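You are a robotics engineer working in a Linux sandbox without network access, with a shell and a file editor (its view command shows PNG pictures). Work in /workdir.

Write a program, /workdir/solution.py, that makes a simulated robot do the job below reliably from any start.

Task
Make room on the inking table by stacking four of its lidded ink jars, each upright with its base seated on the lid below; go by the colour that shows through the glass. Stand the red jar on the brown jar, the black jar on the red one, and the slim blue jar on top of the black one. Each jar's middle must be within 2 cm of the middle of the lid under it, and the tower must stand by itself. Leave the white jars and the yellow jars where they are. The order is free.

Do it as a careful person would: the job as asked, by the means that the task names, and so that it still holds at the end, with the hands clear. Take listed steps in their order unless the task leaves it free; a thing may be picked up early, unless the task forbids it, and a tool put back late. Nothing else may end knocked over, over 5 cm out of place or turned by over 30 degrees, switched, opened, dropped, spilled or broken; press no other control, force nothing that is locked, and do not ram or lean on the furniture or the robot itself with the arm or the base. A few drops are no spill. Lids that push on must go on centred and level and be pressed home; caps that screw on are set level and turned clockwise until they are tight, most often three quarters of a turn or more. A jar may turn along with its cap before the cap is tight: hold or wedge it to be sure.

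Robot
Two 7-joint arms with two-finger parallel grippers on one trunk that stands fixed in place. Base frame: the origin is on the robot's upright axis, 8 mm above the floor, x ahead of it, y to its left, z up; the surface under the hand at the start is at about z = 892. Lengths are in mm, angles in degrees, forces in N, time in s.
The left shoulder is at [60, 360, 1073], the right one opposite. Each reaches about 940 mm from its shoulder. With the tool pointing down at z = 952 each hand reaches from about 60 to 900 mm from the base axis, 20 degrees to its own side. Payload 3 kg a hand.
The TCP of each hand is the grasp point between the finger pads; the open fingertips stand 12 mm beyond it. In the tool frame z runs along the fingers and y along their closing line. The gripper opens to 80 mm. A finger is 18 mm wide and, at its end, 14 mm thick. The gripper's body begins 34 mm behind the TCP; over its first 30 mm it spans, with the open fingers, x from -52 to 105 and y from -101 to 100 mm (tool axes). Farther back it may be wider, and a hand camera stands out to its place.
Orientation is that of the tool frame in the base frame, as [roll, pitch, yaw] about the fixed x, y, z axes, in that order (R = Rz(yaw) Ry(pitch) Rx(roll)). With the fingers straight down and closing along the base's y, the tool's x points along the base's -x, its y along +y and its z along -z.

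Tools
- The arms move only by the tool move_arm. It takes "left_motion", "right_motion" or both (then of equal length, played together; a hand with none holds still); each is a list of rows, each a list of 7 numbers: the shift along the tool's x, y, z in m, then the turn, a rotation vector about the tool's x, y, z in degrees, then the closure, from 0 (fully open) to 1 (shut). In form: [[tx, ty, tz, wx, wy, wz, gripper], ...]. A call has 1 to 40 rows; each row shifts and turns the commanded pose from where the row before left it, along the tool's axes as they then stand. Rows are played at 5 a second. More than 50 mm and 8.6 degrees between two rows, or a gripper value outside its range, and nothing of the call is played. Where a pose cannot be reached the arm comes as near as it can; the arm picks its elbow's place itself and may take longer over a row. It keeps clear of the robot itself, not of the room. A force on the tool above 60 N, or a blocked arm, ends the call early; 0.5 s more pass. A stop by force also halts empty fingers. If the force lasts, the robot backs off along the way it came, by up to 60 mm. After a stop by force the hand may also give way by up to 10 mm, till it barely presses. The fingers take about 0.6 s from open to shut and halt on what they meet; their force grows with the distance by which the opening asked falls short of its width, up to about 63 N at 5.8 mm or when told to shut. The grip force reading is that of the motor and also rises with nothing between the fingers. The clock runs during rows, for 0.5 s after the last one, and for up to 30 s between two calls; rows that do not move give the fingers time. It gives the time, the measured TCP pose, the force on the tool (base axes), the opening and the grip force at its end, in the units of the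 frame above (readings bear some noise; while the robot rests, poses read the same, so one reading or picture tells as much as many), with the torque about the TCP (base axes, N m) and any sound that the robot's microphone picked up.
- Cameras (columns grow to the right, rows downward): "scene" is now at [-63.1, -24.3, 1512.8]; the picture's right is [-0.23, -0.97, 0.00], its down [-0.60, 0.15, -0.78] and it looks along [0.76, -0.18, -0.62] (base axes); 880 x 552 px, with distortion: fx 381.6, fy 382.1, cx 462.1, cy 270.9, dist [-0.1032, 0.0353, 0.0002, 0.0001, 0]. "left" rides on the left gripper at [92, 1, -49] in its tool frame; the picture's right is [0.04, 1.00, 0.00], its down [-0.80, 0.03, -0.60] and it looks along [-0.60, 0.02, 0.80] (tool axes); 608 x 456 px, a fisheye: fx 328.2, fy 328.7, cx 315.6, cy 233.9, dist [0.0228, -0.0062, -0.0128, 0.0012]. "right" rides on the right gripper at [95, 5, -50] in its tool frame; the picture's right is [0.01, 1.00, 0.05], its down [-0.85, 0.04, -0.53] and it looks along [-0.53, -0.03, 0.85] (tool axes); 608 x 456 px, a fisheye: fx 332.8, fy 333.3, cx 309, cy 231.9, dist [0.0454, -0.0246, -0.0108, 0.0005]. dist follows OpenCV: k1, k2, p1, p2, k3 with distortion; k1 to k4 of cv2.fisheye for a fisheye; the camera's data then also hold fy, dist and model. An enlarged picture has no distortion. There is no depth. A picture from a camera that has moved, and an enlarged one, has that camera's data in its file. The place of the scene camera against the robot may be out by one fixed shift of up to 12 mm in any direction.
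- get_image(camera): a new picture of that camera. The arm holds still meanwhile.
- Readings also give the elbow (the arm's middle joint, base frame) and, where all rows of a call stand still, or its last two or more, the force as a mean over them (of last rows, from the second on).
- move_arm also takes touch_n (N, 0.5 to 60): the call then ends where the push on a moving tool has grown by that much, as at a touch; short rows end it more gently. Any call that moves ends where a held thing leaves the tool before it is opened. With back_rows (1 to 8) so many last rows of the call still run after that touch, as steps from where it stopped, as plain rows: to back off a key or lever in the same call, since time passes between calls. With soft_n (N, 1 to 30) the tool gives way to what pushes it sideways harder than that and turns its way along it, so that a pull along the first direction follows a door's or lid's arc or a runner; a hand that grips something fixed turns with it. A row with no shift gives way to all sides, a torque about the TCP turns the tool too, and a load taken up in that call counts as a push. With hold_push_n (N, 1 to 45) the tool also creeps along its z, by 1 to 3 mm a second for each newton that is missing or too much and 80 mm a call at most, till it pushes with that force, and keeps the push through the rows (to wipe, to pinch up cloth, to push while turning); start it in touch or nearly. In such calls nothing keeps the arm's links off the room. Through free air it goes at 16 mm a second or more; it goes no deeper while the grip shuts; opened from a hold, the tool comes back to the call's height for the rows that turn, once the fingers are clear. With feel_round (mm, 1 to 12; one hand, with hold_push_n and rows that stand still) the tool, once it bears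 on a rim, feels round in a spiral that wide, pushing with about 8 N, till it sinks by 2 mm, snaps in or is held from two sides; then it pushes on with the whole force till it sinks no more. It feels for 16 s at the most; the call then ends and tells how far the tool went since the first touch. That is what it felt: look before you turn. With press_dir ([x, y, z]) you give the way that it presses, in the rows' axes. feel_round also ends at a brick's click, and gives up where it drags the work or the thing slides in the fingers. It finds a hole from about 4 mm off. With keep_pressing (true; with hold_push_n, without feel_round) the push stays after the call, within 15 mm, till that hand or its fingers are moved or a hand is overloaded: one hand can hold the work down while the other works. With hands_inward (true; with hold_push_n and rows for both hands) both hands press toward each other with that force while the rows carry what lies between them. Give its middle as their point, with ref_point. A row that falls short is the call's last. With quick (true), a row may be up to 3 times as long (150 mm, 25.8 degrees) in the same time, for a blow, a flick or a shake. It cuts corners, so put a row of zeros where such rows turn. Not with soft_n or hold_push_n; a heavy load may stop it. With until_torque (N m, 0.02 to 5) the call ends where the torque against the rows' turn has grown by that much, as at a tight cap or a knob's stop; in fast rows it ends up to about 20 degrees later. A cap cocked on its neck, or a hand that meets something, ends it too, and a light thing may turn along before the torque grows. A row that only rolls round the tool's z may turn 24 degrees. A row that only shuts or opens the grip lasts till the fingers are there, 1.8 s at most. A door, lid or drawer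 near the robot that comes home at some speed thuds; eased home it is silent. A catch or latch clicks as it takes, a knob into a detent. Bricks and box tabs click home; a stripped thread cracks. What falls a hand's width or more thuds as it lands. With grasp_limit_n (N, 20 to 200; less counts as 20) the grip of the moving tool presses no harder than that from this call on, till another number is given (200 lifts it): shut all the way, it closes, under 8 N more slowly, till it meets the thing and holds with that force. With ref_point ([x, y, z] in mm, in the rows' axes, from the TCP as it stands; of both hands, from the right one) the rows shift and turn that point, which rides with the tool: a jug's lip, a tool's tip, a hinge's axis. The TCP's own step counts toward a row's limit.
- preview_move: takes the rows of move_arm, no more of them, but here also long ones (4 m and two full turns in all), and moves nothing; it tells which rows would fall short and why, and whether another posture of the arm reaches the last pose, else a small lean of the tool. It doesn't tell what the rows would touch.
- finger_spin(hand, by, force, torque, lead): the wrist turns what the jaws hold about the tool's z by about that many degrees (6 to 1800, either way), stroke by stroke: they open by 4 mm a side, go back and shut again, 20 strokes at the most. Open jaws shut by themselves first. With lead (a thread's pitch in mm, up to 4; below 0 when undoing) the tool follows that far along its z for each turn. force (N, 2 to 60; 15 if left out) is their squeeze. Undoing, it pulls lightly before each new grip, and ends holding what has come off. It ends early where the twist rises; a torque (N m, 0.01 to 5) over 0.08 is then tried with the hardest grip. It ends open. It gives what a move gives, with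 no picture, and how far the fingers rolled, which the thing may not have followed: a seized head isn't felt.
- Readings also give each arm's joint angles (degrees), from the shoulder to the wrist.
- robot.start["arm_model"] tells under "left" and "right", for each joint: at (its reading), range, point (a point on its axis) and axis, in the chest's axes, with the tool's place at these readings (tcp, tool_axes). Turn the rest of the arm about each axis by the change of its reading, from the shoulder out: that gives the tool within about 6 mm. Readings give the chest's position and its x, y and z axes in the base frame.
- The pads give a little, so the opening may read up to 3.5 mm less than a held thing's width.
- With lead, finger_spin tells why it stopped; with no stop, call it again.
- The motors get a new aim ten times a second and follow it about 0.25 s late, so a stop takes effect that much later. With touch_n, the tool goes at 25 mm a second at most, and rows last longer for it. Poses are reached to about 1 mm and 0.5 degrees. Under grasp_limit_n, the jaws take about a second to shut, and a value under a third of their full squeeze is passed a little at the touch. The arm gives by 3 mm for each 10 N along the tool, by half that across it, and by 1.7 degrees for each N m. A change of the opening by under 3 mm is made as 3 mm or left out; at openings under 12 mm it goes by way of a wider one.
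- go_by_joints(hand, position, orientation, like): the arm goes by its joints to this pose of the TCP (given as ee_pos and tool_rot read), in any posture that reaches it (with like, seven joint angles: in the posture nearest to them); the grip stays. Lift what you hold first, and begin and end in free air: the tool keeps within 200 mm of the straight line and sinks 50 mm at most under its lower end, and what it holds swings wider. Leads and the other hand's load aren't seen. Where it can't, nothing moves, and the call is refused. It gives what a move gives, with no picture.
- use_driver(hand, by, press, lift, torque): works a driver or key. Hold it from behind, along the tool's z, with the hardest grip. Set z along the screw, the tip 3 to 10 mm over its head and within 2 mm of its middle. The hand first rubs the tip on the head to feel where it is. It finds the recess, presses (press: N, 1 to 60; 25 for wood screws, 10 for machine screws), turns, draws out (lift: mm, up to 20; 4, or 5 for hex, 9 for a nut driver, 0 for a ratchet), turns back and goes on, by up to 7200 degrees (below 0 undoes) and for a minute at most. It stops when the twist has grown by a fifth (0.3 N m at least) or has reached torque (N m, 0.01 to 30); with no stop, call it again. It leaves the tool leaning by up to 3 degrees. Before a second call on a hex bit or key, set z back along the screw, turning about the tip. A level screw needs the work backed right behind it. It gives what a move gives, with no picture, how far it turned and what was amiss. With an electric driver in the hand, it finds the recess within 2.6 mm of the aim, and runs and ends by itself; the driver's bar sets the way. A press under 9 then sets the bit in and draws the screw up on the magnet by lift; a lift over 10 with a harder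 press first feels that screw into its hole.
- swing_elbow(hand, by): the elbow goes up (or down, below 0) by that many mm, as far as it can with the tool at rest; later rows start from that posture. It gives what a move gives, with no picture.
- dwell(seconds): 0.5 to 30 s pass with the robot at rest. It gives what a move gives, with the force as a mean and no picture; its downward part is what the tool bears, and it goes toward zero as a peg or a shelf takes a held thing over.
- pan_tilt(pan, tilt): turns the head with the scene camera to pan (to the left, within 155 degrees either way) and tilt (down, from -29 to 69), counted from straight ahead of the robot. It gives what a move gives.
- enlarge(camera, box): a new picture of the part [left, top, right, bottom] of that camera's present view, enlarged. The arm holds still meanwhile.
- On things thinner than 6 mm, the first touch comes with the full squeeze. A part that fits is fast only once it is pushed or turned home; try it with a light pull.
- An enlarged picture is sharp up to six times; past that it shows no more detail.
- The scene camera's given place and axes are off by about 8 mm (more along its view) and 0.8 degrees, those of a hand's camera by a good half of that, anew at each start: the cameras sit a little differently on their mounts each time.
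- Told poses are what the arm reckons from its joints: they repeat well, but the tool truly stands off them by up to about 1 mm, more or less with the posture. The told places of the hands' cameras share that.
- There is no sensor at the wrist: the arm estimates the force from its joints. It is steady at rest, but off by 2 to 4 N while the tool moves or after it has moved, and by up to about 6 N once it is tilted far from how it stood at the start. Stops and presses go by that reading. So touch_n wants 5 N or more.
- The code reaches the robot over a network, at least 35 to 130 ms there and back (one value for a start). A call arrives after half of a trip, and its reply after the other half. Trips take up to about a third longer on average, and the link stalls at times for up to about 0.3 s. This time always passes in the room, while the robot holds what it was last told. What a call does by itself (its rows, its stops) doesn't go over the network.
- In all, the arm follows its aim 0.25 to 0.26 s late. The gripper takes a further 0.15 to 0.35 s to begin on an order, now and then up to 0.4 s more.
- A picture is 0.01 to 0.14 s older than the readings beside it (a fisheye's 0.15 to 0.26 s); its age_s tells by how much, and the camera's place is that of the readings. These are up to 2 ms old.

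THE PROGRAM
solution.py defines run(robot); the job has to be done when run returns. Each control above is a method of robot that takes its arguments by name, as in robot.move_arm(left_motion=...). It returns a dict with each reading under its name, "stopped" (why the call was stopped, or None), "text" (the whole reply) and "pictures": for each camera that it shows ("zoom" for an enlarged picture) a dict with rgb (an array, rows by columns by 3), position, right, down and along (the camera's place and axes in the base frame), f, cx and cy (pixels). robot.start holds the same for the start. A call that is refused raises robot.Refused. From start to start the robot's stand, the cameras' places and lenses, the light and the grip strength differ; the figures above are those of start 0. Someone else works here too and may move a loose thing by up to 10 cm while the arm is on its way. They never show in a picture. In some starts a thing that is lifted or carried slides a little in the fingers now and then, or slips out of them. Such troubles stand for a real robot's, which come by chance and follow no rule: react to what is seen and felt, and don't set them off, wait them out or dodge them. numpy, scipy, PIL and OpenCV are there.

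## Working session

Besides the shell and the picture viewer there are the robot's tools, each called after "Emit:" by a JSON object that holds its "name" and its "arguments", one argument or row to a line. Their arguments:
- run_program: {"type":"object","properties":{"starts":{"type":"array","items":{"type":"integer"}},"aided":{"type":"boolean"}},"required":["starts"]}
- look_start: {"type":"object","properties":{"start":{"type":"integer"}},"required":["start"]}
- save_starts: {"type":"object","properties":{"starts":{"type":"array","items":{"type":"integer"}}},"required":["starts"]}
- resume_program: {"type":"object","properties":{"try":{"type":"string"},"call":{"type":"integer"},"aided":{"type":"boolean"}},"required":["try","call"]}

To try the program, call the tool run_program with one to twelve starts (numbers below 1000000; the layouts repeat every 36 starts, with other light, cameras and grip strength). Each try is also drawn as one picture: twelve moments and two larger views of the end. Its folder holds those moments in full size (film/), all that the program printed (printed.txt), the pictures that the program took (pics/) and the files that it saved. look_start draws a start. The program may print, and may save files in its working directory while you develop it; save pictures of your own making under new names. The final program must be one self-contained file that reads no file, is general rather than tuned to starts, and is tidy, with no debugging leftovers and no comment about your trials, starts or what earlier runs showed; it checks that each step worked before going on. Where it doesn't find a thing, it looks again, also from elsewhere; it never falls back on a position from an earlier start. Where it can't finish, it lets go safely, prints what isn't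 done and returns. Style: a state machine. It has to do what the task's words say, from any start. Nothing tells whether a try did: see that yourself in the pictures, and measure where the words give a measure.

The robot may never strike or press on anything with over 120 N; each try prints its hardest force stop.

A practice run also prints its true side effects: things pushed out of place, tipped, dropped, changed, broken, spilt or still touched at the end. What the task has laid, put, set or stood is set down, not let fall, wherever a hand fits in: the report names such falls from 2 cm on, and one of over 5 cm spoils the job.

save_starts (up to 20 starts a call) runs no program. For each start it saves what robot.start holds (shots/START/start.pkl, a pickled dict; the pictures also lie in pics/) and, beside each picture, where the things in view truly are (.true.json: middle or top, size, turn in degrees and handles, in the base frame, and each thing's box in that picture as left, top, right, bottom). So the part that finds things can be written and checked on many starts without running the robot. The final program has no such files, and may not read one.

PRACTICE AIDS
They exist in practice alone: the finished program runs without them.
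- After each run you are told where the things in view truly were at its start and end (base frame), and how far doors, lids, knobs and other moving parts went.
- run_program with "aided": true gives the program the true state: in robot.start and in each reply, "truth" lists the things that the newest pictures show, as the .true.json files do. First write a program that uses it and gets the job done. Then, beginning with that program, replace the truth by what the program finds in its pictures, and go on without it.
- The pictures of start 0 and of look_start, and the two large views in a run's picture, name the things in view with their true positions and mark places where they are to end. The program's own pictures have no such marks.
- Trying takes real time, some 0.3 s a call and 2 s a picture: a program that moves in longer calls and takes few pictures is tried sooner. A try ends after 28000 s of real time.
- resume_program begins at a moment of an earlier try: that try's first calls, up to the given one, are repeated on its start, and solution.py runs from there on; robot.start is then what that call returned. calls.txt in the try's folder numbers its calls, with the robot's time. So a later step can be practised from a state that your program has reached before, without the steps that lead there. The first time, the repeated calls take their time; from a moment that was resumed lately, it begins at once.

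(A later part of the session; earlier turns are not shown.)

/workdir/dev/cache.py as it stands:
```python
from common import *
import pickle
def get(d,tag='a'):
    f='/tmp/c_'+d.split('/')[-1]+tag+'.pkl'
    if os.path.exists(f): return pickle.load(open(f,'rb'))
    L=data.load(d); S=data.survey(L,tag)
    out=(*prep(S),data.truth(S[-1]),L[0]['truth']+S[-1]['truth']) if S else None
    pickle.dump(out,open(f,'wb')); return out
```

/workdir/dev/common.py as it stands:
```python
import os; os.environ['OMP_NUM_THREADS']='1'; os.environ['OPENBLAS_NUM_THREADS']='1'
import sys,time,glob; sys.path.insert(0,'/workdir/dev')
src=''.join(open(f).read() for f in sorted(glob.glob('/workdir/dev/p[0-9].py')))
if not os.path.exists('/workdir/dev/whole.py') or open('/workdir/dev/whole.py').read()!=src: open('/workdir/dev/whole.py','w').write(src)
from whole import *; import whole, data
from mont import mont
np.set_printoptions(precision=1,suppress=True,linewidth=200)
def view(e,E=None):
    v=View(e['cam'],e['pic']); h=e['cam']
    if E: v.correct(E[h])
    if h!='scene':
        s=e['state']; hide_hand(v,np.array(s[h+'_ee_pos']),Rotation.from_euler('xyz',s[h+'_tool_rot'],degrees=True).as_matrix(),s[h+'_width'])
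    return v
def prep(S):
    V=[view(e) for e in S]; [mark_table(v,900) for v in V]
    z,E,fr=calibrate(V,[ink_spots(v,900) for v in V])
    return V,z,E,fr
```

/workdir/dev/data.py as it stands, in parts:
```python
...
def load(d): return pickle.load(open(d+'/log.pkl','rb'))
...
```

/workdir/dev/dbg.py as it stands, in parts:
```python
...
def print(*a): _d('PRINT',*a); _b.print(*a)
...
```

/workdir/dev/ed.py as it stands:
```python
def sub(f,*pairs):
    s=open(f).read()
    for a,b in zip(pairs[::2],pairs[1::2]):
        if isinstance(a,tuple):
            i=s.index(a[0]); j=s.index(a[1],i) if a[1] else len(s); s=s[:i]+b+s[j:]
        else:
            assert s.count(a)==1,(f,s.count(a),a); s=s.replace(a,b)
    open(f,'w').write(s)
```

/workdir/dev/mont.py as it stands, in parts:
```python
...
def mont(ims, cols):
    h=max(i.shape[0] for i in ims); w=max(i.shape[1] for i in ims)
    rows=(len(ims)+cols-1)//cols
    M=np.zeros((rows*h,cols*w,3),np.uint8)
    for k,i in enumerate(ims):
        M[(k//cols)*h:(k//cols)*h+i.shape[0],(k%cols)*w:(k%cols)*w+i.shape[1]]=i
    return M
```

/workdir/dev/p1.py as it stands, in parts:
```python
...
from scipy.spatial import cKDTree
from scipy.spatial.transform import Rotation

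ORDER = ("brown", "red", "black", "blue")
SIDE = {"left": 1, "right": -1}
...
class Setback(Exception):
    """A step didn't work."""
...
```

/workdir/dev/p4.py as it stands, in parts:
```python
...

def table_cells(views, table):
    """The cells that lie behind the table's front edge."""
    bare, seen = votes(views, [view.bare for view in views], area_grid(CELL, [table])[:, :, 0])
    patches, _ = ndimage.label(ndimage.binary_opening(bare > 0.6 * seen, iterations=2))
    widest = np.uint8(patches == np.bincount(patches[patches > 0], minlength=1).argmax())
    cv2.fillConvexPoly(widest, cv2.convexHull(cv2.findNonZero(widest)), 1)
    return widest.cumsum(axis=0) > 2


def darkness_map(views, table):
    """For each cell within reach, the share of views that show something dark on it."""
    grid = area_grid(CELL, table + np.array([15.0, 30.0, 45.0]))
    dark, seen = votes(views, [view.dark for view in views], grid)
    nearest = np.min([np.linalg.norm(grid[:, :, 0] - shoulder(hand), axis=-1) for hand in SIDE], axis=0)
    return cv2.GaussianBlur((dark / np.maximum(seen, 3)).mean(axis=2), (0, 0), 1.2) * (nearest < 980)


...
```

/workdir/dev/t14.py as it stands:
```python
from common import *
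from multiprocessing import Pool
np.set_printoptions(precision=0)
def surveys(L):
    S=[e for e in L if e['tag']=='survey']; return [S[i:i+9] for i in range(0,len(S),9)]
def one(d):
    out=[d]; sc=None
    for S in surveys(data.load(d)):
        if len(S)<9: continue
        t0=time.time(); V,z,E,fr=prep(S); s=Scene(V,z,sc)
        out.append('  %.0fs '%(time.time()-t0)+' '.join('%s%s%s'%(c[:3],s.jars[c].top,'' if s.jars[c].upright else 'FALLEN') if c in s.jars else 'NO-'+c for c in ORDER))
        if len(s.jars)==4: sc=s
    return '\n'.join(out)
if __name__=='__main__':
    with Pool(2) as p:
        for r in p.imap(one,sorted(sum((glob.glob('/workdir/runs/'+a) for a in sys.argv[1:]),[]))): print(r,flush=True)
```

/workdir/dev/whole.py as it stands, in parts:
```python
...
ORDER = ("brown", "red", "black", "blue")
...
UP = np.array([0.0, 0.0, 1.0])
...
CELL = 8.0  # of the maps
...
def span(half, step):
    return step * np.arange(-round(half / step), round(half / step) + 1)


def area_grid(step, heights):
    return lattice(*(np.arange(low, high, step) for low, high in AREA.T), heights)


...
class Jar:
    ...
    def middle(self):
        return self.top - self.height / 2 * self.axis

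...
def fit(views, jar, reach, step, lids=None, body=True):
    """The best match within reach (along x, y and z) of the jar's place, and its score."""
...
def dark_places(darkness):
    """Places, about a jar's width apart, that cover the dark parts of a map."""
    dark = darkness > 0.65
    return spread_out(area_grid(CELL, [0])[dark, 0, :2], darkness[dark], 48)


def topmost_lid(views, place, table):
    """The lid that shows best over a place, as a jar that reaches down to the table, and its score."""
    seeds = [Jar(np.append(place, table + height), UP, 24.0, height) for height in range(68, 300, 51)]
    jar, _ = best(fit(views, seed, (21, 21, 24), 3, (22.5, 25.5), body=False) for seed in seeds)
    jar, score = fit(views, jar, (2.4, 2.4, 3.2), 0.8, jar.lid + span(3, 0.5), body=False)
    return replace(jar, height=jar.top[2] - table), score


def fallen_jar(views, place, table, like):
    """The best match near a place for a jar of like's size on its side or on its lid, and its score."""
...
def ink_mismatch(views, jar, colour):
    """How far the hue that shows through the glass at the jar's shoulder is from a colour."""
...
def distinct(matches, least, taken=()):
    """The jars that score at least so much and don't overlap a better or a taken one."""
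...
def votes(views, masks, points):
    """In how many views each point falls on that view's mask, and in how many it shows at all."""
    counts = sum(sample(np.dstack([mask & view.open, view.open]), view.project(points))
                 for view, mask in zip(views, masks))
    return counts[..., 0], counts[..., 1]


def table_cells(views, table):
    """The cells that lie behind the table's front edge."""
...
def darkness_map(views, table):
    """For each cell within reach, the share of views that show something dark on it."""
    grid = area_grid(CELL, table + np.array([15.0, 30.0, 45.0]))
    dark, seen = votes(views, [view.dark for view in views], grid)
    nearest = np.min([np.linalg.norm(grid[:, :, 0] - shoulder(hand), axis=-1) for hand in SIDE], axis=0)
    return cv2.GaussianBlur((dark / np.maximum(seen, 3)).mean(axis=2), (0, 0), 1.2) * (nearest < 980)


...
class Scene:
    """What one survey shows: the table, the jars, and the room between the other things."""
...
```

```bash
cd /workdir/runs/011_start40; head -70 dbg.txt | cut -c1-260; cat /tmp/t14.txt
```

```text
STATE survey 0.0
   calibrate -> (902.7472317360032, {'left': array([-2.9,  6.7, 10. , -0.2,  0.2,  0.3]), 'right': array([ 2.3,  2.9, -9. , -0.2,  0. , -0.1]), 'scene': array([-6. ,  3.5, 13.3, -0.4, -0.9,  0.3])}, 0.9342105263157895)
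   standing_jars -> {'red': [609.8 -32.2 963.1]  r25.0 h60.4, 'blue': [724.8  53.  978.1]  r21.5 h75.4, 'black': [ 784.6 -107.   967.7]  r25.0 h65.0, 'brown': [ 615.8 -189.2  962.5]  r25.5 h59.8}
   plan_transfer -> (Transfer(colour='blue', onto=None, seat=array([ 540. , -112. ,  902.7]), hand='left', pick=array([ 724.8,   53. ,  947.1, -150. ,   10. ]), place=array([ 503.5, -133.1,  940.4, -150. ,  -62. ])), np.float64(0.09400529365392626))
STATE approach 15.4
    30.4 left 23 [ 724.6   52.8 1005.5 -150.1   10.2] F [0.1, 2.8, -0.4] w 80.1 0.0 elb [ 6.1 14.3 -2.4]  
STATE grasp 30.4
   pic 9 left [([610.0, -32.0, 931.0], 0), ([615.0, -188.0, 931.0], 0), ([784.0, -106.0, 933.0], 0), ([724.0, 53.0, 938.0], 0)]
   fit 0.51 [-4. -2.  0.]
   confirm -> [-0.5 -0.2  0. ]
    37.4 left 36 [ 725.    52.3  946.6 -150.2    9.7] F [-0.7, 1.8, 2.2] w 80.1 0.1 elb [ 6.6 16.8 -2.1] stopped in row 30 (left hand): the force on the tool changed by as muc 
    38.6 left 3 [ 724.    53.5  948.6 -150.1   10.2] F [-0.4, 1.6, -0.4] w 80.1 0.0 elb [ 7.8 16.7 -2.9]  
    40.4 left 4 [ 724.1   53.4  948.8 -149.8   10.2] F [-0.4, 1.6, -0.4] w 51.0 59.8 elb [ 6.9 16.9 -2. ]  
   pic 10 left [([610.0, -32.0, 931.0], 0), ([615.0, -188.0, 931.0], 0), ([784.0, -106.0, 933.0], 0), ([724.0, 53.0, 938.0], 0)]
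STATE carry 40.4
    42.2 left 5 [ 723.9   53.  1005.1 -149.8   10.2] F [-1.2, 0.9, -2.7] w 51.0 60.0 elb [ 7.  15.9 -2.5]  
   pic 11 left [([610.0, -32.0, 931.0], 0), ([615.0, -188.0, 931.0], 0), ([784.0, -106.0, 933.0], 0), ([723.0, 53.0, 994.0], 0)]
   slide [0. 0. 0.] like 0.64 0.64
    49.3 left 31 [ 503.8 -133.   980.7 -150.1  -61.9] F [-1.9, 0.2, -1.6] w 51.0 59.6 elb [18.7  7.9 -2.7]  
STATE set_down 49.3
   pic 12 left [([610.0, -32.0, 931.0], 0), ([615.0, -188.0, 931.0], 0), ([784.0, -106.0, 933.0], 0), ([512.0, -128.0, 977.0], 72)]
   slide [0. 0. 0.] like 0.50 0.50
    50.9 left 3 [ 500.8 -133.8  981.  -150.1  -61.9] F [-0.7, 1.3, -2.6] w 51.0 60.0 elb [19.   7.7 -2.3]  
    56.1 left 29 [ 501.9 -133.1  939.8 -150.1  -62.2] F [-2.2, 1.0, 0.5] w 51.0 59.9 elb [19.7  8.2 -3.2] stopped in row 23 (left hand): the force on the tool changed by as muc 
   lower -> -1.3333214026390579
STATE release 56.1
   pic 13 left [([610.0, -32.0, 931.0], 0), ([615.0, -188.0, 931.0], 0), ([784.0, -106.0, 933.0], 0), ([510.0, -129.0, 936.0], 72)]
    57.7 left 4 [ 501.9 -133.1  939.8 -150.1  -62.2] F [-2.4, 1.0, 0.1] w 55.2 0.0 elb [19.7  8.2 -3.2]  
    59.1 left 4 [ 501.9 -133.1  939.8 -150.1  -62.2] F [-2.4, 1.2, 0.5] w 59.1 0.2 elb [19.7  8.2 -3.2]  
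    60.8 left 4 [ 501.9 -133.1  939.8 -150.1  -62.2] F [-2.4, 1.0, 0.3] w 65.0 0.1 elb [19.7  8.2 -3.2]  
    62.6 left 4 [ 501.9 -133.1  939.8 -150.1  -62.2] F [-2.3, 1.0, 0.3] w 80.1 0.0 elb [19.7  8.2 -3.2]  
   pic 14 left [([610.0, -32.0, 931.0], 0), ([615.0, -188.0, 931.0], 0), ([784.0, -106.0, 933.0], 0), ([515.0, -127.0, 927.0], 91)]
   slide [0. 0. 0.] like 0.14 0.14
STATE withdraw 62.6
    64.4 left 5 [ 501.9 -132.5  997.6 -150.1  -62.2] F [-1.7, 2.0, -2.3] w 80.1 0.0 elb [17.6  7.4 -3.1]  
    69.7 left 23 [ 396.9  399.4 1319.8  -41.8   18.1] F [0.2, 0.4, 0.8] w 80.1 0.1 elb [-12.7 123.2 -14.6]  
STATE survey 69.7
   calibrate -> (902.6575311964427, {'left': array([-2.4,  6.3,  9.8, -0.2,  0.2,  0.4]), 'right': array([ 3. ,  3.1, -9.2, -0.2, -0. , -0.1]), 'scene': array([-7.2,  3.6, 13. , -0.4, -0.8,  0.3])}, 0.9528619528619529)
   standing_jars -> {'red': [609.8 -31.4 963.1]  r25.0 h60.4, 'black': [ 784.6 -106.2  967.7]  r25.0 h65.0, 'brown': [ 615.  -188.4  963.3]  r25.5 h60.6}
   fallen_jars -> {}
PRINT SURVEY: no jar found for blue
STATE survey 86.1
   calibrate -> (902.4245782189114, {'left': array([-2.7,  6. , 10.2, -0.2,  0.2,  0.3]), 'right': array([ 3. ,  2.9, -9. , -0.2, -0. , -0.1]), 'scene': array([-4.8,  4.6, 12.4, -0.4, -0.9,  0.3])}, 0.9459459459459459)
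   standing_jars -> {'black': [ 783.8 -106.2  967.4]  r25.0 h65.0, 'red': [609.8 -31.4 962.8]  r25.0 h60.4, 'brown': [ 615.8 -188.6  962. ]  r25.0 h59.6}
   fallen_jars -> {}
PRINT SURVEY: no jar found for blue
STATE survey 118.4
   calibrate -> (903.9670717287132, {'left': array([-3.3,  7.2,  8.7, -0.2,  0.3,  0.3]), 'right': array([ 2.1,  3.8, -9.5, -0.2,  0. , -0.1]), 'scene': array([-6.6,  2.1, 13.5, -0.4, -0.9,  0.3])}, 0.9460431654676259)
   standing_jars -> {'black': [ 783.8 -106.2  969. ]  r25.0 h65.0, 'red': [609.8 -32.2 964.4]  r25.0 h60.4}
   fallen_jars -> {}
PRINT SURVEY: no jar found for brown, blue
STATE survey 145.0
   calibrate -> (903.6639247390405, {'left': array([-2.6,  7. ,  9.3, -0.2,  0.2,  0.4]), 'right': array([  3.4,   3.2, -10.1,  -0.2,  -0.1,  -0. ]), 'scene': array([-7.9,  2.7, 12.5, -0.4, -0.8,  0.4])}, 0.9375)
   standing_jars -> {'black': [ 783.8 -107.   968.7]  r25.0 h65.0, 'red': [609.8 -31.4 964.1]  r25.0 h60.4, 'brown': [ 614.2 -188.4  964.3]  r25.5 h60.6}
   fallen_jars -> {}
PRINT SURVEY: no jar found for blue
STATE survey 169.3
   calibrate -> (903.6695355952237, {'left': array([-1.9,  6.7,  8. , -0.2,  0.2,  0.4]), 'right': array([  3.2,   3.9, -10. ,  -0.2,  -0.1,  -0.1]), 'scene': array([-5.4,  3. , 11.1, -0.4, -0.9,  0.4])}, 0.9457627118644067)
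   standing_jars -> {'black': [ 784.4 -106.2  968.7]  r25.0 h65.0, 'red': [610.6 -31.6 964.1]  r25.5 h60.4}
   fallen_jars -> {}
PRINT SURVEY: no jar found for brown, blue
STATE survey 199.0
   calibrate -> (902.4541369023565, {'left': array([-2.1,  6.2,  9.1, -0.2,  0.3,  0.4]), 'right': array([ 2. ,  2.8, -8.9, -0.2,  0. , -0.1]), 'scene': array([-7.8,  2.9, 13.6, -0.4, -0.9,  0.3])}, 0.9428571428571428)
   standing_jars -> {'black': [ 785.2 -106.2  967.5]  r25.5 h65.0, 'red': [610.4 -31.4 963.1]  r25.0 h60.6}
   fallen_jars -> {}
PRINT SURVEY: no jar found for brown, blue
STATE survey 223.3
   calibrate -> (902.7832800546321, {'left': array([-2.8,  6.4, 10.3, -0.2,  0.3,  0.3]), 'right': array([ 2.7,  3.2, -8.7, -0.2, -0. , -0.1]), 'scene': array([-6.7,  3.6, 13.5, -0.4, -0.9,  0.3])}, 0.9493243243243243)
   standing_jars -> {'black': [ 783.8 -106.2  967.8]  r25.0 h65.0, 'red': [609.8 -32.2 963.2]  r25.0 h60.4, 'brown': [ 615.  -188.6  963.2]  r25.5 h60.4}
   fallen_jars -> {}
/workdir/runs/007_start10
  7s bro[ 638. -141.  956.] red[616.  22. 956.] bla[777. -34. 961.] blu[755.  92. 971.]
  6s bro[ 637. -142.  957.] red[ 636. -143. 1018.] bla[777. -35. 961.] blu[755.  92. 972.]
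  5s bro[ 637. -142.  956.] red[ 636. -143. 1018.] bla[ 635. -141. 1083.] blu[756.  92. 970.]
  4s bro[ 637. -142.  956.] red[ 635. -144. 1018.] bla[ 634. -142. 1084.] blu[ 632. -145. 1160.]
/workdir/runs/007_start12
  6s bro[ 695. -233.  954.] red[684. -82. 954.] bla[ 838. -155.  959.] blu[800.  -9. 969.]
  5s bro[ 694. -234.  953.] red[ 695. -232. 1014.] bla[ 837. -155.  957.] blu[800.  -9. 967.]
  4s bro[ 694. -235.  954.] red[ 695. -233. 1015.] bla[ 695. -232. 1082.] blu[800.  -8. 968.]
  3s bro[ 694. -233.  953.] red[ 695. -232. 1014.] bla[ 696. -232. 1080.] blu[ 694. -233. 1157.]
/workdir/runs/008_start0
  7s bro[ 681. -193.  952.] red[669. -58. 952.] bla[ 830. -127.  957.] blu[789.  30. 968.]
  6s bro[ 680. -194.  954.] red[ 681. -192. 1015.] bla[ 831. -127.  958.] blu[789.  30. 968.]
  5s bro[ 679. -194.  954.] red[ 680. -191. 1015.] bla[ 680. -191. 1082.] blu[789.  30. 968.]
  4s bro[ 679. -193.  954.] red[ 680. -191. 1015.] bla[ 681. -192. 1081.] blu[ 679. -190. 1158.]
/workdir/runs/008_start1
  10s bro[ 594. -187.  958.] red[614. -37. 958.] bla[ 761. -108.  962.] blu[718.  31. 973.]
  9s bro[ 594. -188.  959.] red[ 594. -188. 1020.] bla[ 762. -109.  963.] blu[718.  31. 973.]
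  8s bro[ 593. -188.  959.] red[ 595. -188. 1021.] bla[ 594. -189. 1087.] blu[718.  31. 974.]
  6s bro[ 593. -188.  957.] red[ 595. -188. 1019.] bla[ 593. -189. 1085.] blu[ 594. -189. 1161.]
/workdir/runs/008_start11
  7s bro[ 686. -184.  967.] red[683. -22. 967.] bla[832. -71. 972.] blu[808.  65. 982.]
  6s bro[ 685. -185.  968.] red[ 685. -183. 1029.] bla[832. -71. 973.] blu[807.  66. 983.]
  5s bro[ 685. -185.  967.] red[ 685. -184. 1028.] bla[832. -71. 972.] blu[807.  66. 982.]
  4s bro[ 685. -185.  967.] red[ 685. -184. 1029.] bla[ 685. -183. 1095.] blu[808.  66. 982.]
  4s bro[ 684. -185.  968.] red[ 685. -183. 1030.] bla[ 685. -182. 1097.] blu[ 684. -183. 1173.]
/workdir/runs/008_start17
  9s bro[ 629. -190.  962.] red[618. -37. 962.] bla[ 782. -113.  966.] blu[736.  39. 977.]
  9s bro[ 628. -192.  962.] red[ 629. -192. 1023.] bla[ 782. -113.  966.] blu[736.  39. 977.]
  7s bro[ 629. -191.  962.] red[ 629. -192. 1023.] bla[ 628. -189. 1089.] blu[736.  39. 977.]
  6s bro[ 629. -191.  962.] red[ 629. -192. 1023.] bla[ 628. -190. 1089.] blu[ 626. -188. 1166.]
/workdir/runs/008_start2
  7s bro[ 683. -127.  951.] red[662.  43. 951.] bla[816.  13. 956.] blu[764. 124. 967.]
  7s bro[ 683. -127.  952.] red[ 684. -127. 1013.] bla[815.  12. 957.] blu[763. 124. 967.]
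  6s bro[ 682. -127.  953.] red[ 684. -127. 1014.] bla[ 684. -127. 1080.] blu[763. 123. 968.]
  7s bro[ 682. -127.  953.] red[ 683. -128. 1014.] bla[ 683. -127. 1081.] blu[ 682. -129. 1158.]
/workdir/runs/008_start3
  7s bro[ 666. -176.  969.] red[660. -28. 969.] bla[ 819. -105.  974.] blu[775.  34. 985.]
  11s bro[ 666. -177.  968.] red[ 665. -177. 1030.] bla[ 819. -105.  973.] blu[775.  34. 984.]
  5s bro[ 665. -177.  969.] red[ 664. -178. 1030.] bla[ 663. -177. 1097.] blu[775.  33. 984.]
  4s bro[ 666. -177.  969.] red[ 664. -178. 1030.] bla[ 664. -178. 1097.] blu[ 664. -176. 1174.]
/workdir/runs/008_start4
  11s bro[ 615. -188.  963.] red[610. -32. 963.] bla[ 783. -107.  968.] blu[724.  52. 978.]
  7s bro[ 614. -188.  963.] red[ 613. -187. 1025.] bla[ 784. -106.  968.] blu[724.  53. 978.]
  5s bro[ 615. -189.  964.] red[ 614. -188. 1025.] bla[ 614. -188. 1091.] blu[724.  53. 978.]
  6s bro[ 614. -188.  964.] red[ 614. -187. 1025.] bla[ 612. -188. 1092.] blu[ 612. -188. 1168.]
/workdir/runs/008_start5
  8s bro[ 658. -265.  962.] red[ 646. -103.  961.] bla[ 829. -167.  966.] blu[775. -33. 977.]
  7s bro[ 658. -266.  962.] red[ 658. -265. 1023.] bla[ 830. -168.  966.] blu[775. -34. 976.]
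  6s bro[ 659. -266.  962.] red[ 658. -265. 1022.] bla[ 657. -266. 1088.] blu[775. -34. 976.]
  5s bro[ 659. -265.  962.] red[ 660. -265. 1023.] bla[ 657. -266. 1090.] blu[ 658. -266. 1166.]
/workdir/runs/008_start6
  6s bro[695. -59. 970.] red[668.  92. 970.] bla[831.  52. 974.] blu[779. 165. 984.]
  6s bro[695. -62. 970.] red[ 695.  -61. 1031.] bla[831.  52. 975.] blu[779. 165. 984.]
  4s bro[694. -60. 971.] red[ 695.  -61. 1033.] bla[ 695.  -59. 1099.] blu[779. 166. 986.]
  4s bro[694. -61. 969.] red[ 695.  -62. 1031.] bla[ 695.  -60. 1098.] blu[ 685.  -69. 1175.]
  3s bro[694. -61. 970.] red[ 694.  -61. 1032.] bla[ 695.  -60. 1098.] blu[ 694.  -60. 1175.]
/workdir/runs/008_start7
  13s bro[ 614. -248.  959.] red[590. -98. 959.] bla[ 750. -166.  964.] blu[720. -30. 974.]
  12s bro[ 612. -248.  960.] red[ 613. -247. 1020.] bla[ 749. -166.  964.] blu[719. -30. 974.]
  12s bro[ 613. -249.  960.] red[ 614. -247. 1021.] bla[ 613. -247. 1087.] blu[719. -31. 974.]
  10s bro[ 614. -249.  961.] red[ 614. -249. 1022.] bla[ 613. -248. 1088.] blu[ 612. -248. 1165.]
/workdir/runs/008_start8
  7s bro[ 666. -127.  968.] red[632.  14. 968.] bla[810.  -9. 972.] blu[749. 103. 983.]
  7s bro[ 665. -128.  968.] red[ 665. -129. 1029.] bla[810.  -9. 973.] blu[750. 103. 983.]
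  7s bro[ 665. -129.  970.] red[ 663. -130. 1031.] bla[ 665. -129. 1097.] blu[750. 103. 984.]
  5s bro[ 665. -128.  969.] red[ 664. -129. 1030.] bla[ 665. -129. 1096.] blu[ 666. -128. 1173.]
/workdir/runs/008_start9
  6s bro[ 673. -256.  966.] red[677. -96. 965.] bla[ 828. -158.  969.] blu[787.  -4. 980.]
  5s bro[ 673. -258.  967.] red[ 672. -258. 1028.] bla[ 828. -158.  971.] blu[787.  -4. 982.]
  4s bro[ 674. -258.  966.] red[ 672. -258. 1027.] bla[ 670. -257. 1093.] blu[787.  -4. 980.]
  4s bro[ 674. -258.  966.] red[ 672. -258. 1028.] bla[ 670. -257. 1094.] blu[ 658. -247. 1171.]
  5s bro[ 671. -254.  966.] red[ 670. -253. 1027.] NO-black NO-blue
  5s bro[ 672. -253.  966.] red[ 671. -253. 1026.] NO-black NO-blue
  5s bro[ 672. -253.  965.] red[ 672. -252. 1026.] NO-black NO-blue
  5s bro[ 672. -254.  966.] red[ 671. -253. 1027.] NO-black NO-blue
  5s bro[ 672. -253.  965.] red[ 672. -252. 1026.] NO-black NO-blue
  5s bro[ 672. -253.  965.] red[ 671. -252. 1026.] NO-black NO-blue
  5s bro[ 672. -254.  964.] red[ 671. -253. 1025.] NO-black NO-blue
  5s bro[ 672. -254.  965.] red[ 672. -253. 1025.] NO-black NO-blue
  5s bro[ 672. -253.  965.] red[ 671. -252. 1026.] NO-black NO-blue
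```

View /workdir/runs/011_start40/film.png

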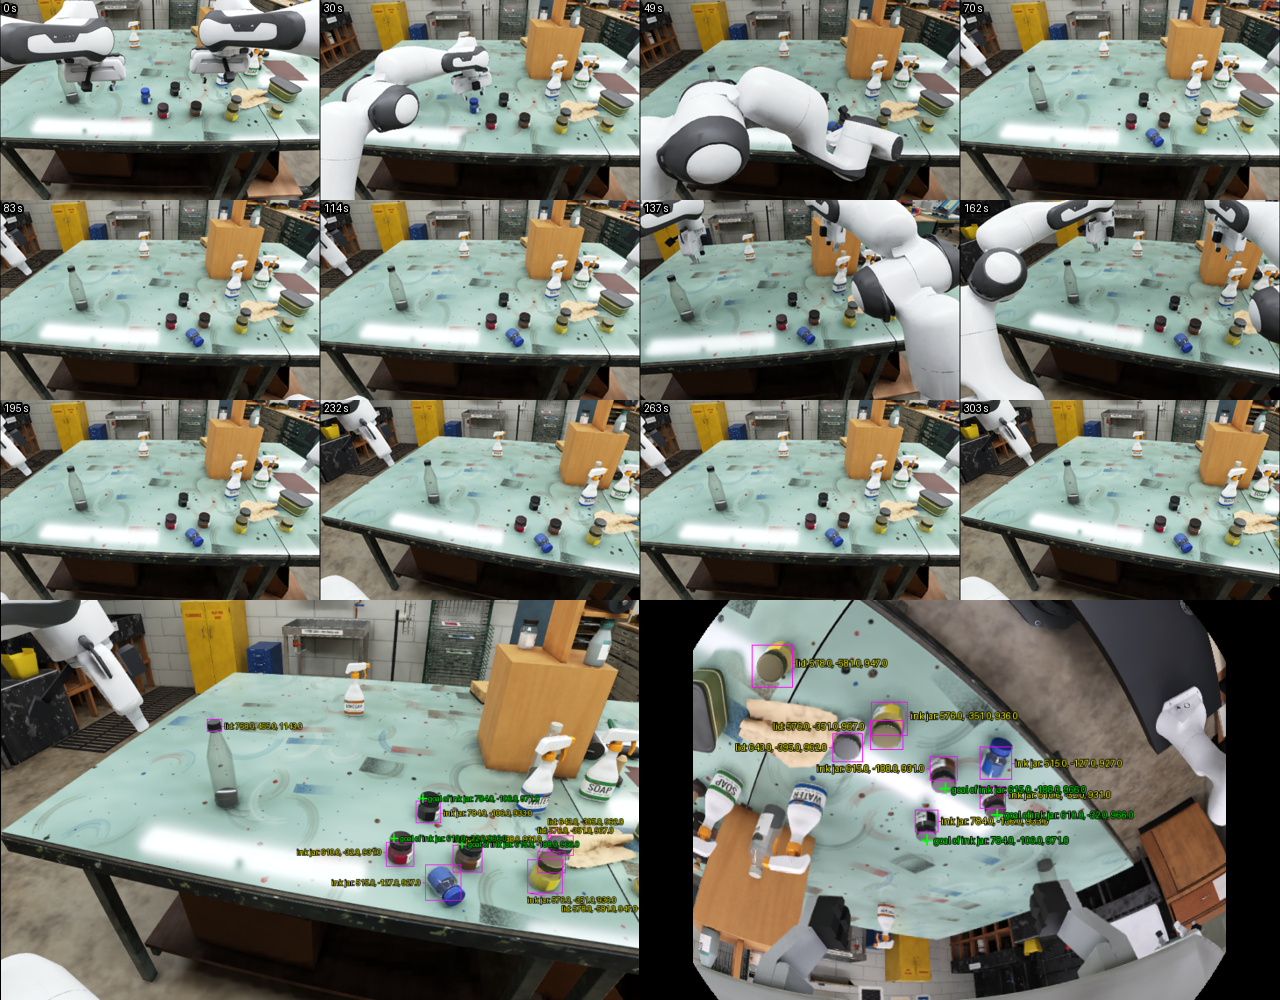

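```bash
cd /workdir/dev; cat > t15.py <<'EOF'
from t14 import *
np.set_printoptions(precision=2)
def study(d,ks):
    SS=surveys(data.load(d)); V,z,E,fr=prep(SS[0]); sc=Scene(V,z,None)
    for k in ks:
        print(d,k)
        V,z,E,fr=prep(SS[k]); dk=darkness_map(V,z)*table_cells(V,z)
        lids=distinct([topmost_lid(V,p,z) for p in dark_places(dk)],.4)
        for j in lids:
            fl=replace(j,top=j.base,axis=-UP)
            print('  lid',j.top.round(),j.lid,[round(fit(V,w,(2,2,0),1,j.lid+span(2,1))[1],2) for w in (j,fl)],np.array([ink_mismatch(V,j,c) for c in ORDER]))
        for p in dark_places(dk*~sc.dark_things):
            for c in ('black','blue'):
                f,s=fallen_jar(V,p,z,sc.jars[c]); print('  fallen',p,c,f.middle.round(),f.axis,round(s,2),np.array([ink_mismatch(V,f,c) for c in ORDER]))
study('/workdir/runs/011_start40',[1,3]); study('/workdir/runs/008_start9',[6])
EOF
python t15.py
```

```text
/workdir/runs/011_start40 1
  lid [610. -31. 963.] 25.0 [0.62, 0.49] [0.24 0.06 0.31 0.57]
  lid [ 785. -106.  968.] 25.0 [0.65, 0.53] [0.15 0.41 0.04 0.43]
  lid [ 615. -188.  963.] 25.5 [0.62, 0.52] [0.07 0.36 0.1  0.52]
  lid [ 578. -583.  953.] 25.0 [0.51, 0.48] [1. 1. 1. 1.]
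  lid [ 759.  455. 1153.] 19.5 [0.36, 0.24] [1. 1. 1. 1.]
  fallen [612. -24.] black [608. -32. 936.] [ 0.  0. -1.] 0.5 [0.24 0.05 0.32 0.58]
  fallen [612. -24.] blue [608. -29. 939.] [ 0.  0. -1.] 0.38 [0.24 0.06 0.31 0.58]
  fallen [ 780. -104.] black [ 785. -108.  936.] [ 0.  0. -1.] 0.54 [0.24 0.51 0.14 0.43]
  fallen [ 780. -104.] blue [ 782. -106.  939.] [ 0.  0. -1.] 0.51 [0.24 0.5  0.13 0.43]
  fallen [ 700. -672.] black [ 690. -703.  936.] [ 0.  0. -1.] 0.36 [0.46 0.73 0.48 0.85]
  fallen [ 700. -672.] blue [ 687. -703.  941.] [ 0.  0. -1.] 0.35 [0.47 0.74 0.49 0.85]
  fallen [ 764. -648.] black [ 744. -643.  931.] [ 0.95 -0.31  0.  ] 0.21 [0.42 0.68 0.45 0.83]
  fallen [ 764. -648.] blue [ 748. -637.  927.] [ 0.63 -0.78  0.  ] 0.2 [0.45 0.71 0.49 0.87]
  fallen [ 612. -184.] black [ 614. -190.  936.] [ 0.  0. -1.] 0.52 [0.11 0.4  0.13 0.55]
  fallen [ 612. -184.] blue [ 615. -189.  939.] [ 0.  0. -1.] 0.38 [0.09 0.38 0.11 0.53]
  fallen [ 484. -136.] black [ 509. -131.  931.] [-0.87 -0.5   0.  ] 0.28 [0.36 0.56 0.23 0.25]
  fallen [ 484. -136.] blue [ 513. -128.  927.] [-0.87 -0.5   0.  ] 0.51 [0.33 0.53 0.2  0.28]
  fallen [ 716. -624.] black [ 744. -643.  931.] [ 0.95 -0.31  0.  ] 0.21 [0.42 0.68 0.45 0.83]
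  fallen [ 716. -624.] blue [ 746. -636.  927.] [ 0.63 -0.78  0.  ] 0.22 [0.45 0.71 0.48 0.86]
  fallen [ 580. -576.] black [ 577. -583.  934.] [ 0.  0. -1.] 0.42 [1. 1. 1. 1.]
  fallen [ 580. -576.] blue [ 575. -579.  941.] [ 0.  0. -1.] 0.36 [1. 1. 1. 1.]
  fallen [1020. -440.] black [1021. -466.  936.] [ 0.  0. -1.] 0.22 [1. 1. 1. 1.]
  fallen [1020. -440.] blue [1000. -459.  928.] [1. 0. 0.] 0.2 [0.25 0.53 0.16 0.47]
/workdir/runs/011_start40 3
  lid [ 785. -106.  969.] 25.0 [0.65, 0.53] [0.16 0.41 0.04 0.43]
  lid [611. -32. 964.] 25.0 [0.63, 0.5] [0.21 0.09 0.28 0.55]
  fallen [612. -24.] black [608. -33. 938.] [ 0.  0. -1.] 0.53 [0.24 0.06 0.32 0.58]
  fallen [612. -24.] blue [608. -30. 941.] [ 0.  0. -1.] 0.36 [0.23 0.07 0.3  0.57]
  fallen [ 780. -104.] black [ 785. -107.  938.] [ 0.  0. -1.] 0.54 [0.25 0.51 0.14 0.43]
  fallen [ 780. -104.] blue [ 784. -105.  941.] [ 0.  0. -1.] 0.49 [0.24 0.5  0.13 0.42]
/workdir/runs/008_start9 6
  lid [ 672. -252. 1026.] 25.0 [0.58, 0.45] [0.3  0.03 0.39 0.65]
  fallen [ 676. -248.] black [ 672. -254.  938.] [ 0.  0. -1.] 0.45 [0.16 0.31 0.29 0.7 ]
  fallen [ 676. -248.] blue [ 671. -250.  943.] [ 0.  0. -1.] 0.35 [0.12 0.29 0.26 0.66]
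```

```bash
cd /workdir/dev; cat > t16.py <<'EOF'
from t14 import *
ims=[]
for d,k in (('011_start40',0),('011_start40',1),('011_start40',3),('011_start40',5),('008_start9',0),('008_start9',6)):
    S=surveys(data.load('/workdir/runs/'+d))[k]; V,z,E,fr=prep(S)
    bare,seen=votes(V,[v.bare for v in V],area_grid(CELL,[z])[:,:,0])
    for m in (darkness_map(V,z),table_cells(V,z)*.3+.7*(bare>.6*seen)):
        ims.append(cv2.cvtColor(cv2.resize(np.uint8(255*m[::-1,::-1]),None,fx=3,fy=3,interpolation=0),cv2.COLOR_GRAY2BGR))
    if k==3: cv2.imwrite('m1.png',mont([cv2.resize(np.uint8(e['pic']['rgb'])[...,::-1],(456,342)) for e in S],3))
cv2.imwrite('m0.png',mont(ims,2))
EOF
python t16.py
```

```text
(no output)
```

View /workdir/dev/m0.png

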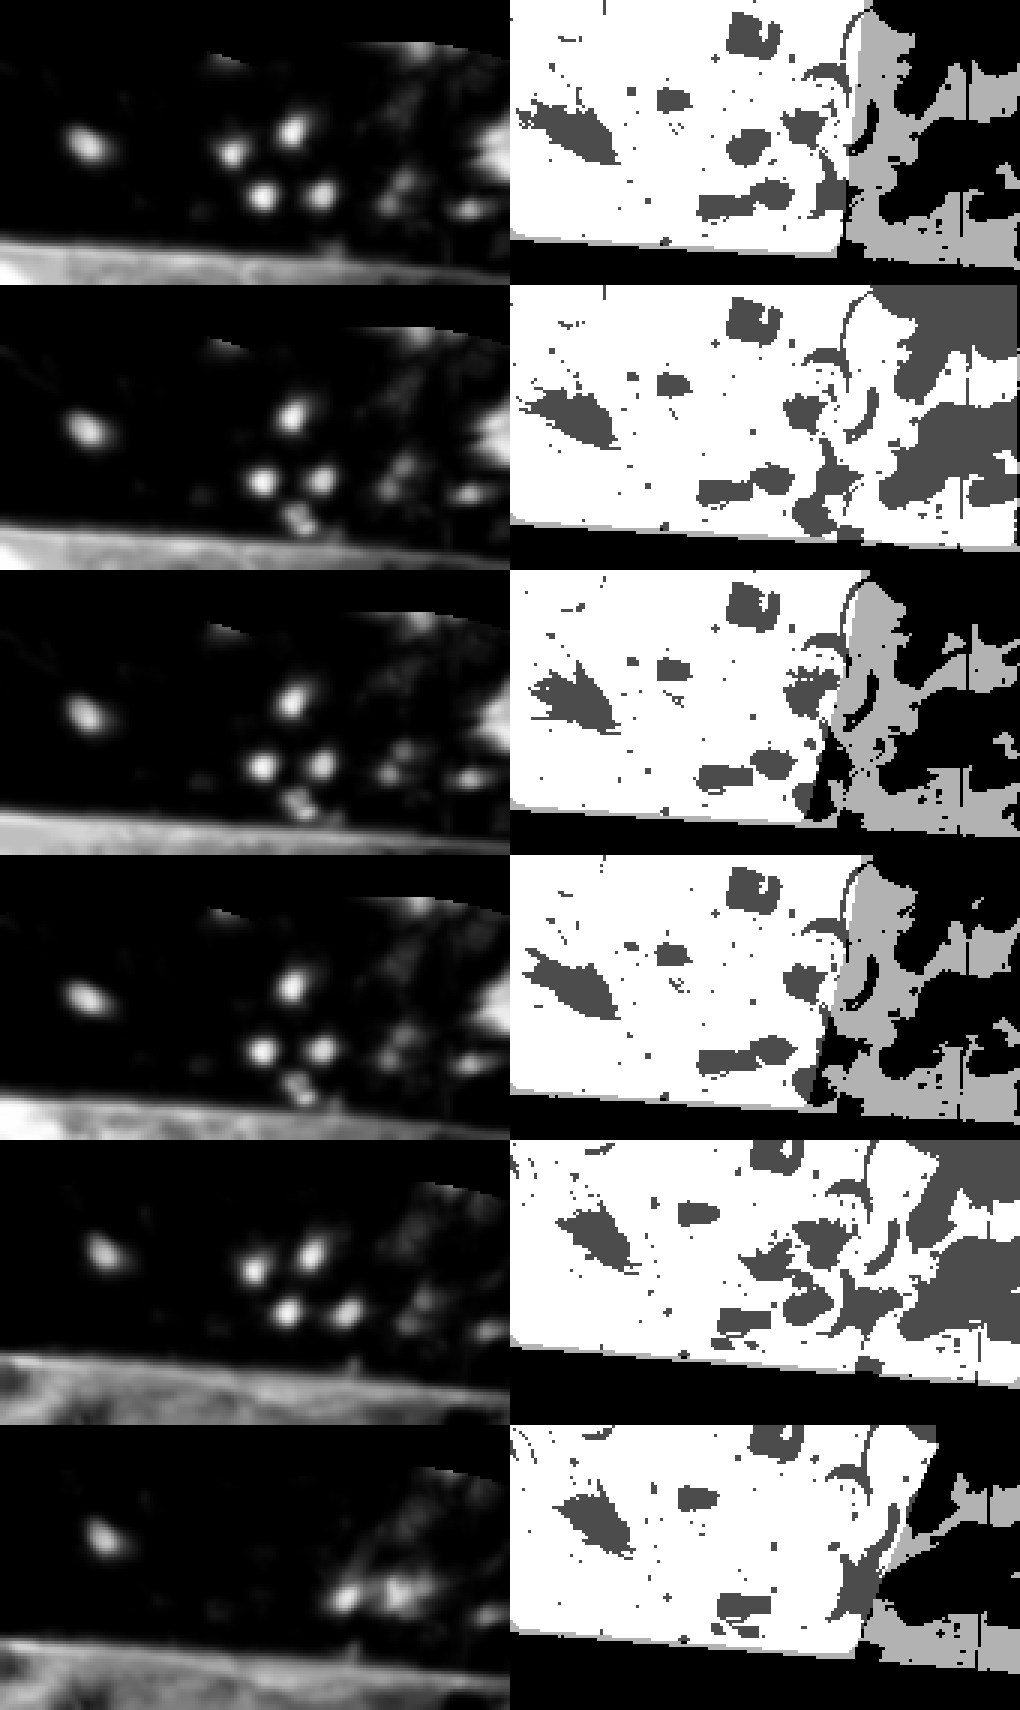

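View /workdir/dev/m1.png

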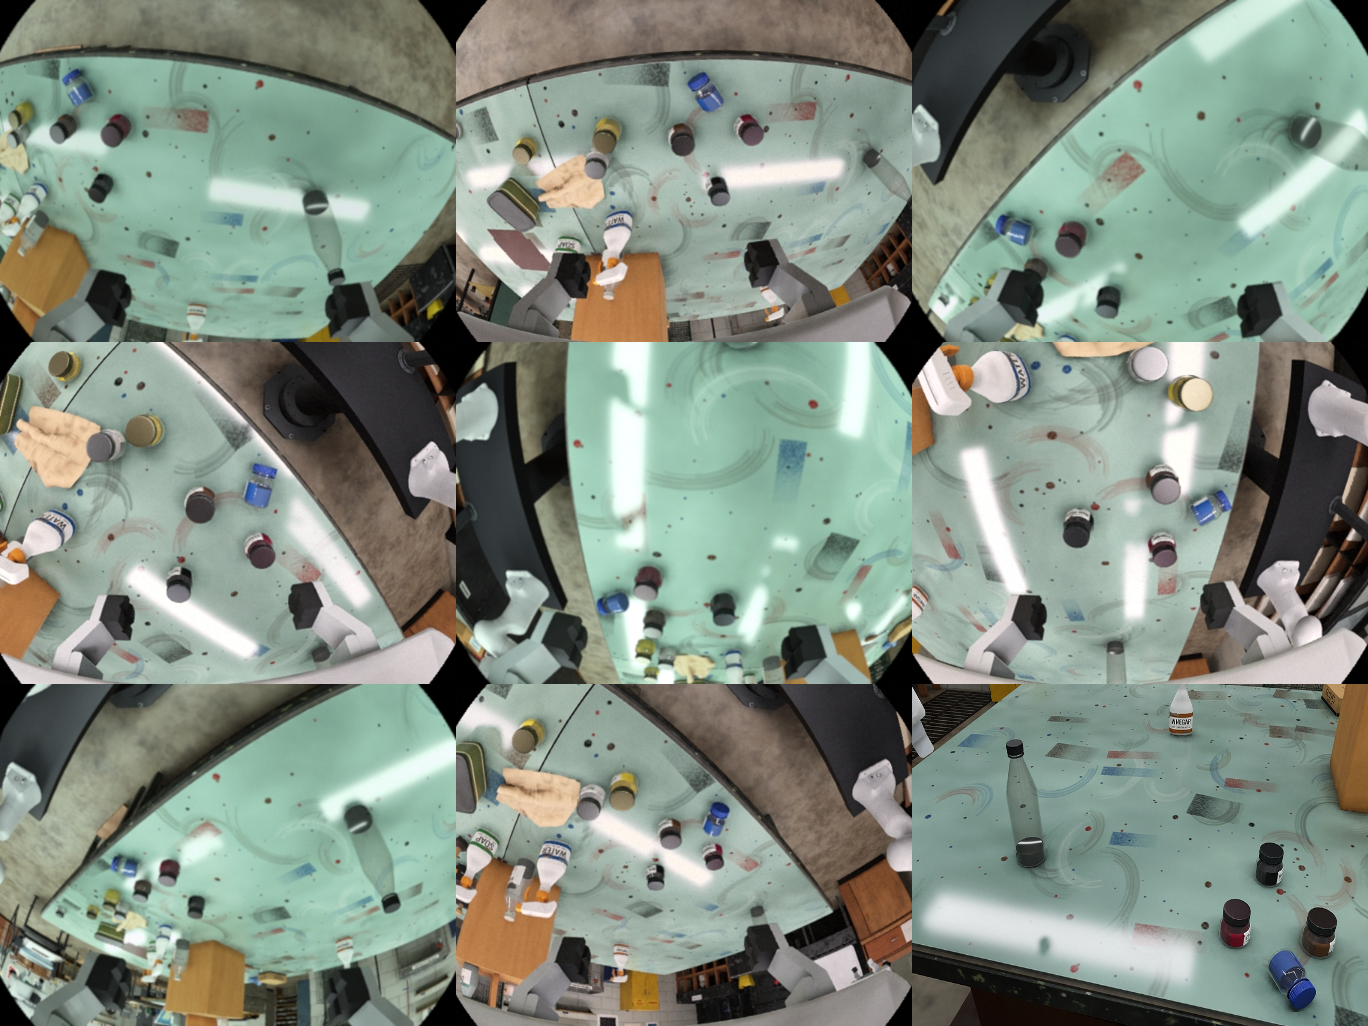

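```bash
cd /workdir/dev; grep -n "def table_cells" -A8 p4.py; cat > e1.py <<'EOF'
from ed import sub
sub('p4.py',('def table_cells(views, table):','\n\ndef darkness_map'),
'''def table_cells(views, table):
    """The cells that lie behind the table's straight front edge."""
    bare, seen = votes(views, [view.bare for view in views], area_grid(CELL, [table])[:, :, 0])
    bare = ndimage.binary_opening(bare > 0.6 * seen, iterations=2)
    columns = np.flatnonzero(bare.any(axis=0))
    if len(columns) < bare.shape[1] / 2:
        raise Setback("too little of the table shows")
    slope, offset = siegelslopes(bare.argmax(axis=0)[columns], columns)
    i, j = np.indices(bare.shape)
    return i > offset + slope * j + 1.5
''')
sub('p1.py','from scipy.spatial.transform import Rotation\n','from scipy.spatial.transform import Rotation\nfrom scipy.stats import siegelslopes\n')
EOF
python e1.py; cat > t17.py <<'EOF'
from t14 import *
from cache import get
def one(d):
    if d.split('/')[-1][:3]<'007': V,z=get(d)[:2]
    else: V,z,E,fr=prep(surveys(data.load(d))[-2])
    bare,seen=votes(V,[v.bare for v in V],area_grid(CELL,[z])[:,:,0])
    m=table_cells(V,z)*.3+.7*(bare>.6*seen)
    return cv2.copyMakeBorder(cv2.cvtColor(np.uint8(255*m[::-1,::-1]),cv2.COLOR_GRAY2BGR),1,1,1,1,0,value=(0,0,255))
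if __name__=='__main__':
    ds=sorted(glob.glob('/workdir/runs/00[4-8]*'))+['/workdir/runs/011_start40']
    with Pool(2) as p: cv2.imwrite('m0.png',mont(p.map(one,ds),6))
EOF
python -c "import common"; python t17.py
```

```text
15:def table_cells(views, table):
16-    """The cells that lie behind the table's front edge."""
17-    bare, seen = votes(views, [view.bare for view in views], area_grid(CELL, [table])[:, :, 0])
18-    patches, _ = ndimage.label(ndimage.binary_opening(bare > 0.6 * seen, iterations=2))
19-    widest = np.uint8(patches == np.bincount(patches[patches > 0], minlength=1).argmax())
20-    cv2.fillConvexPoly(widest, cv2.convexHull(cv2.findNonZero(widest)), 1)
21-    return widest.cumsum(axis=0) > 2
22-
23-
```

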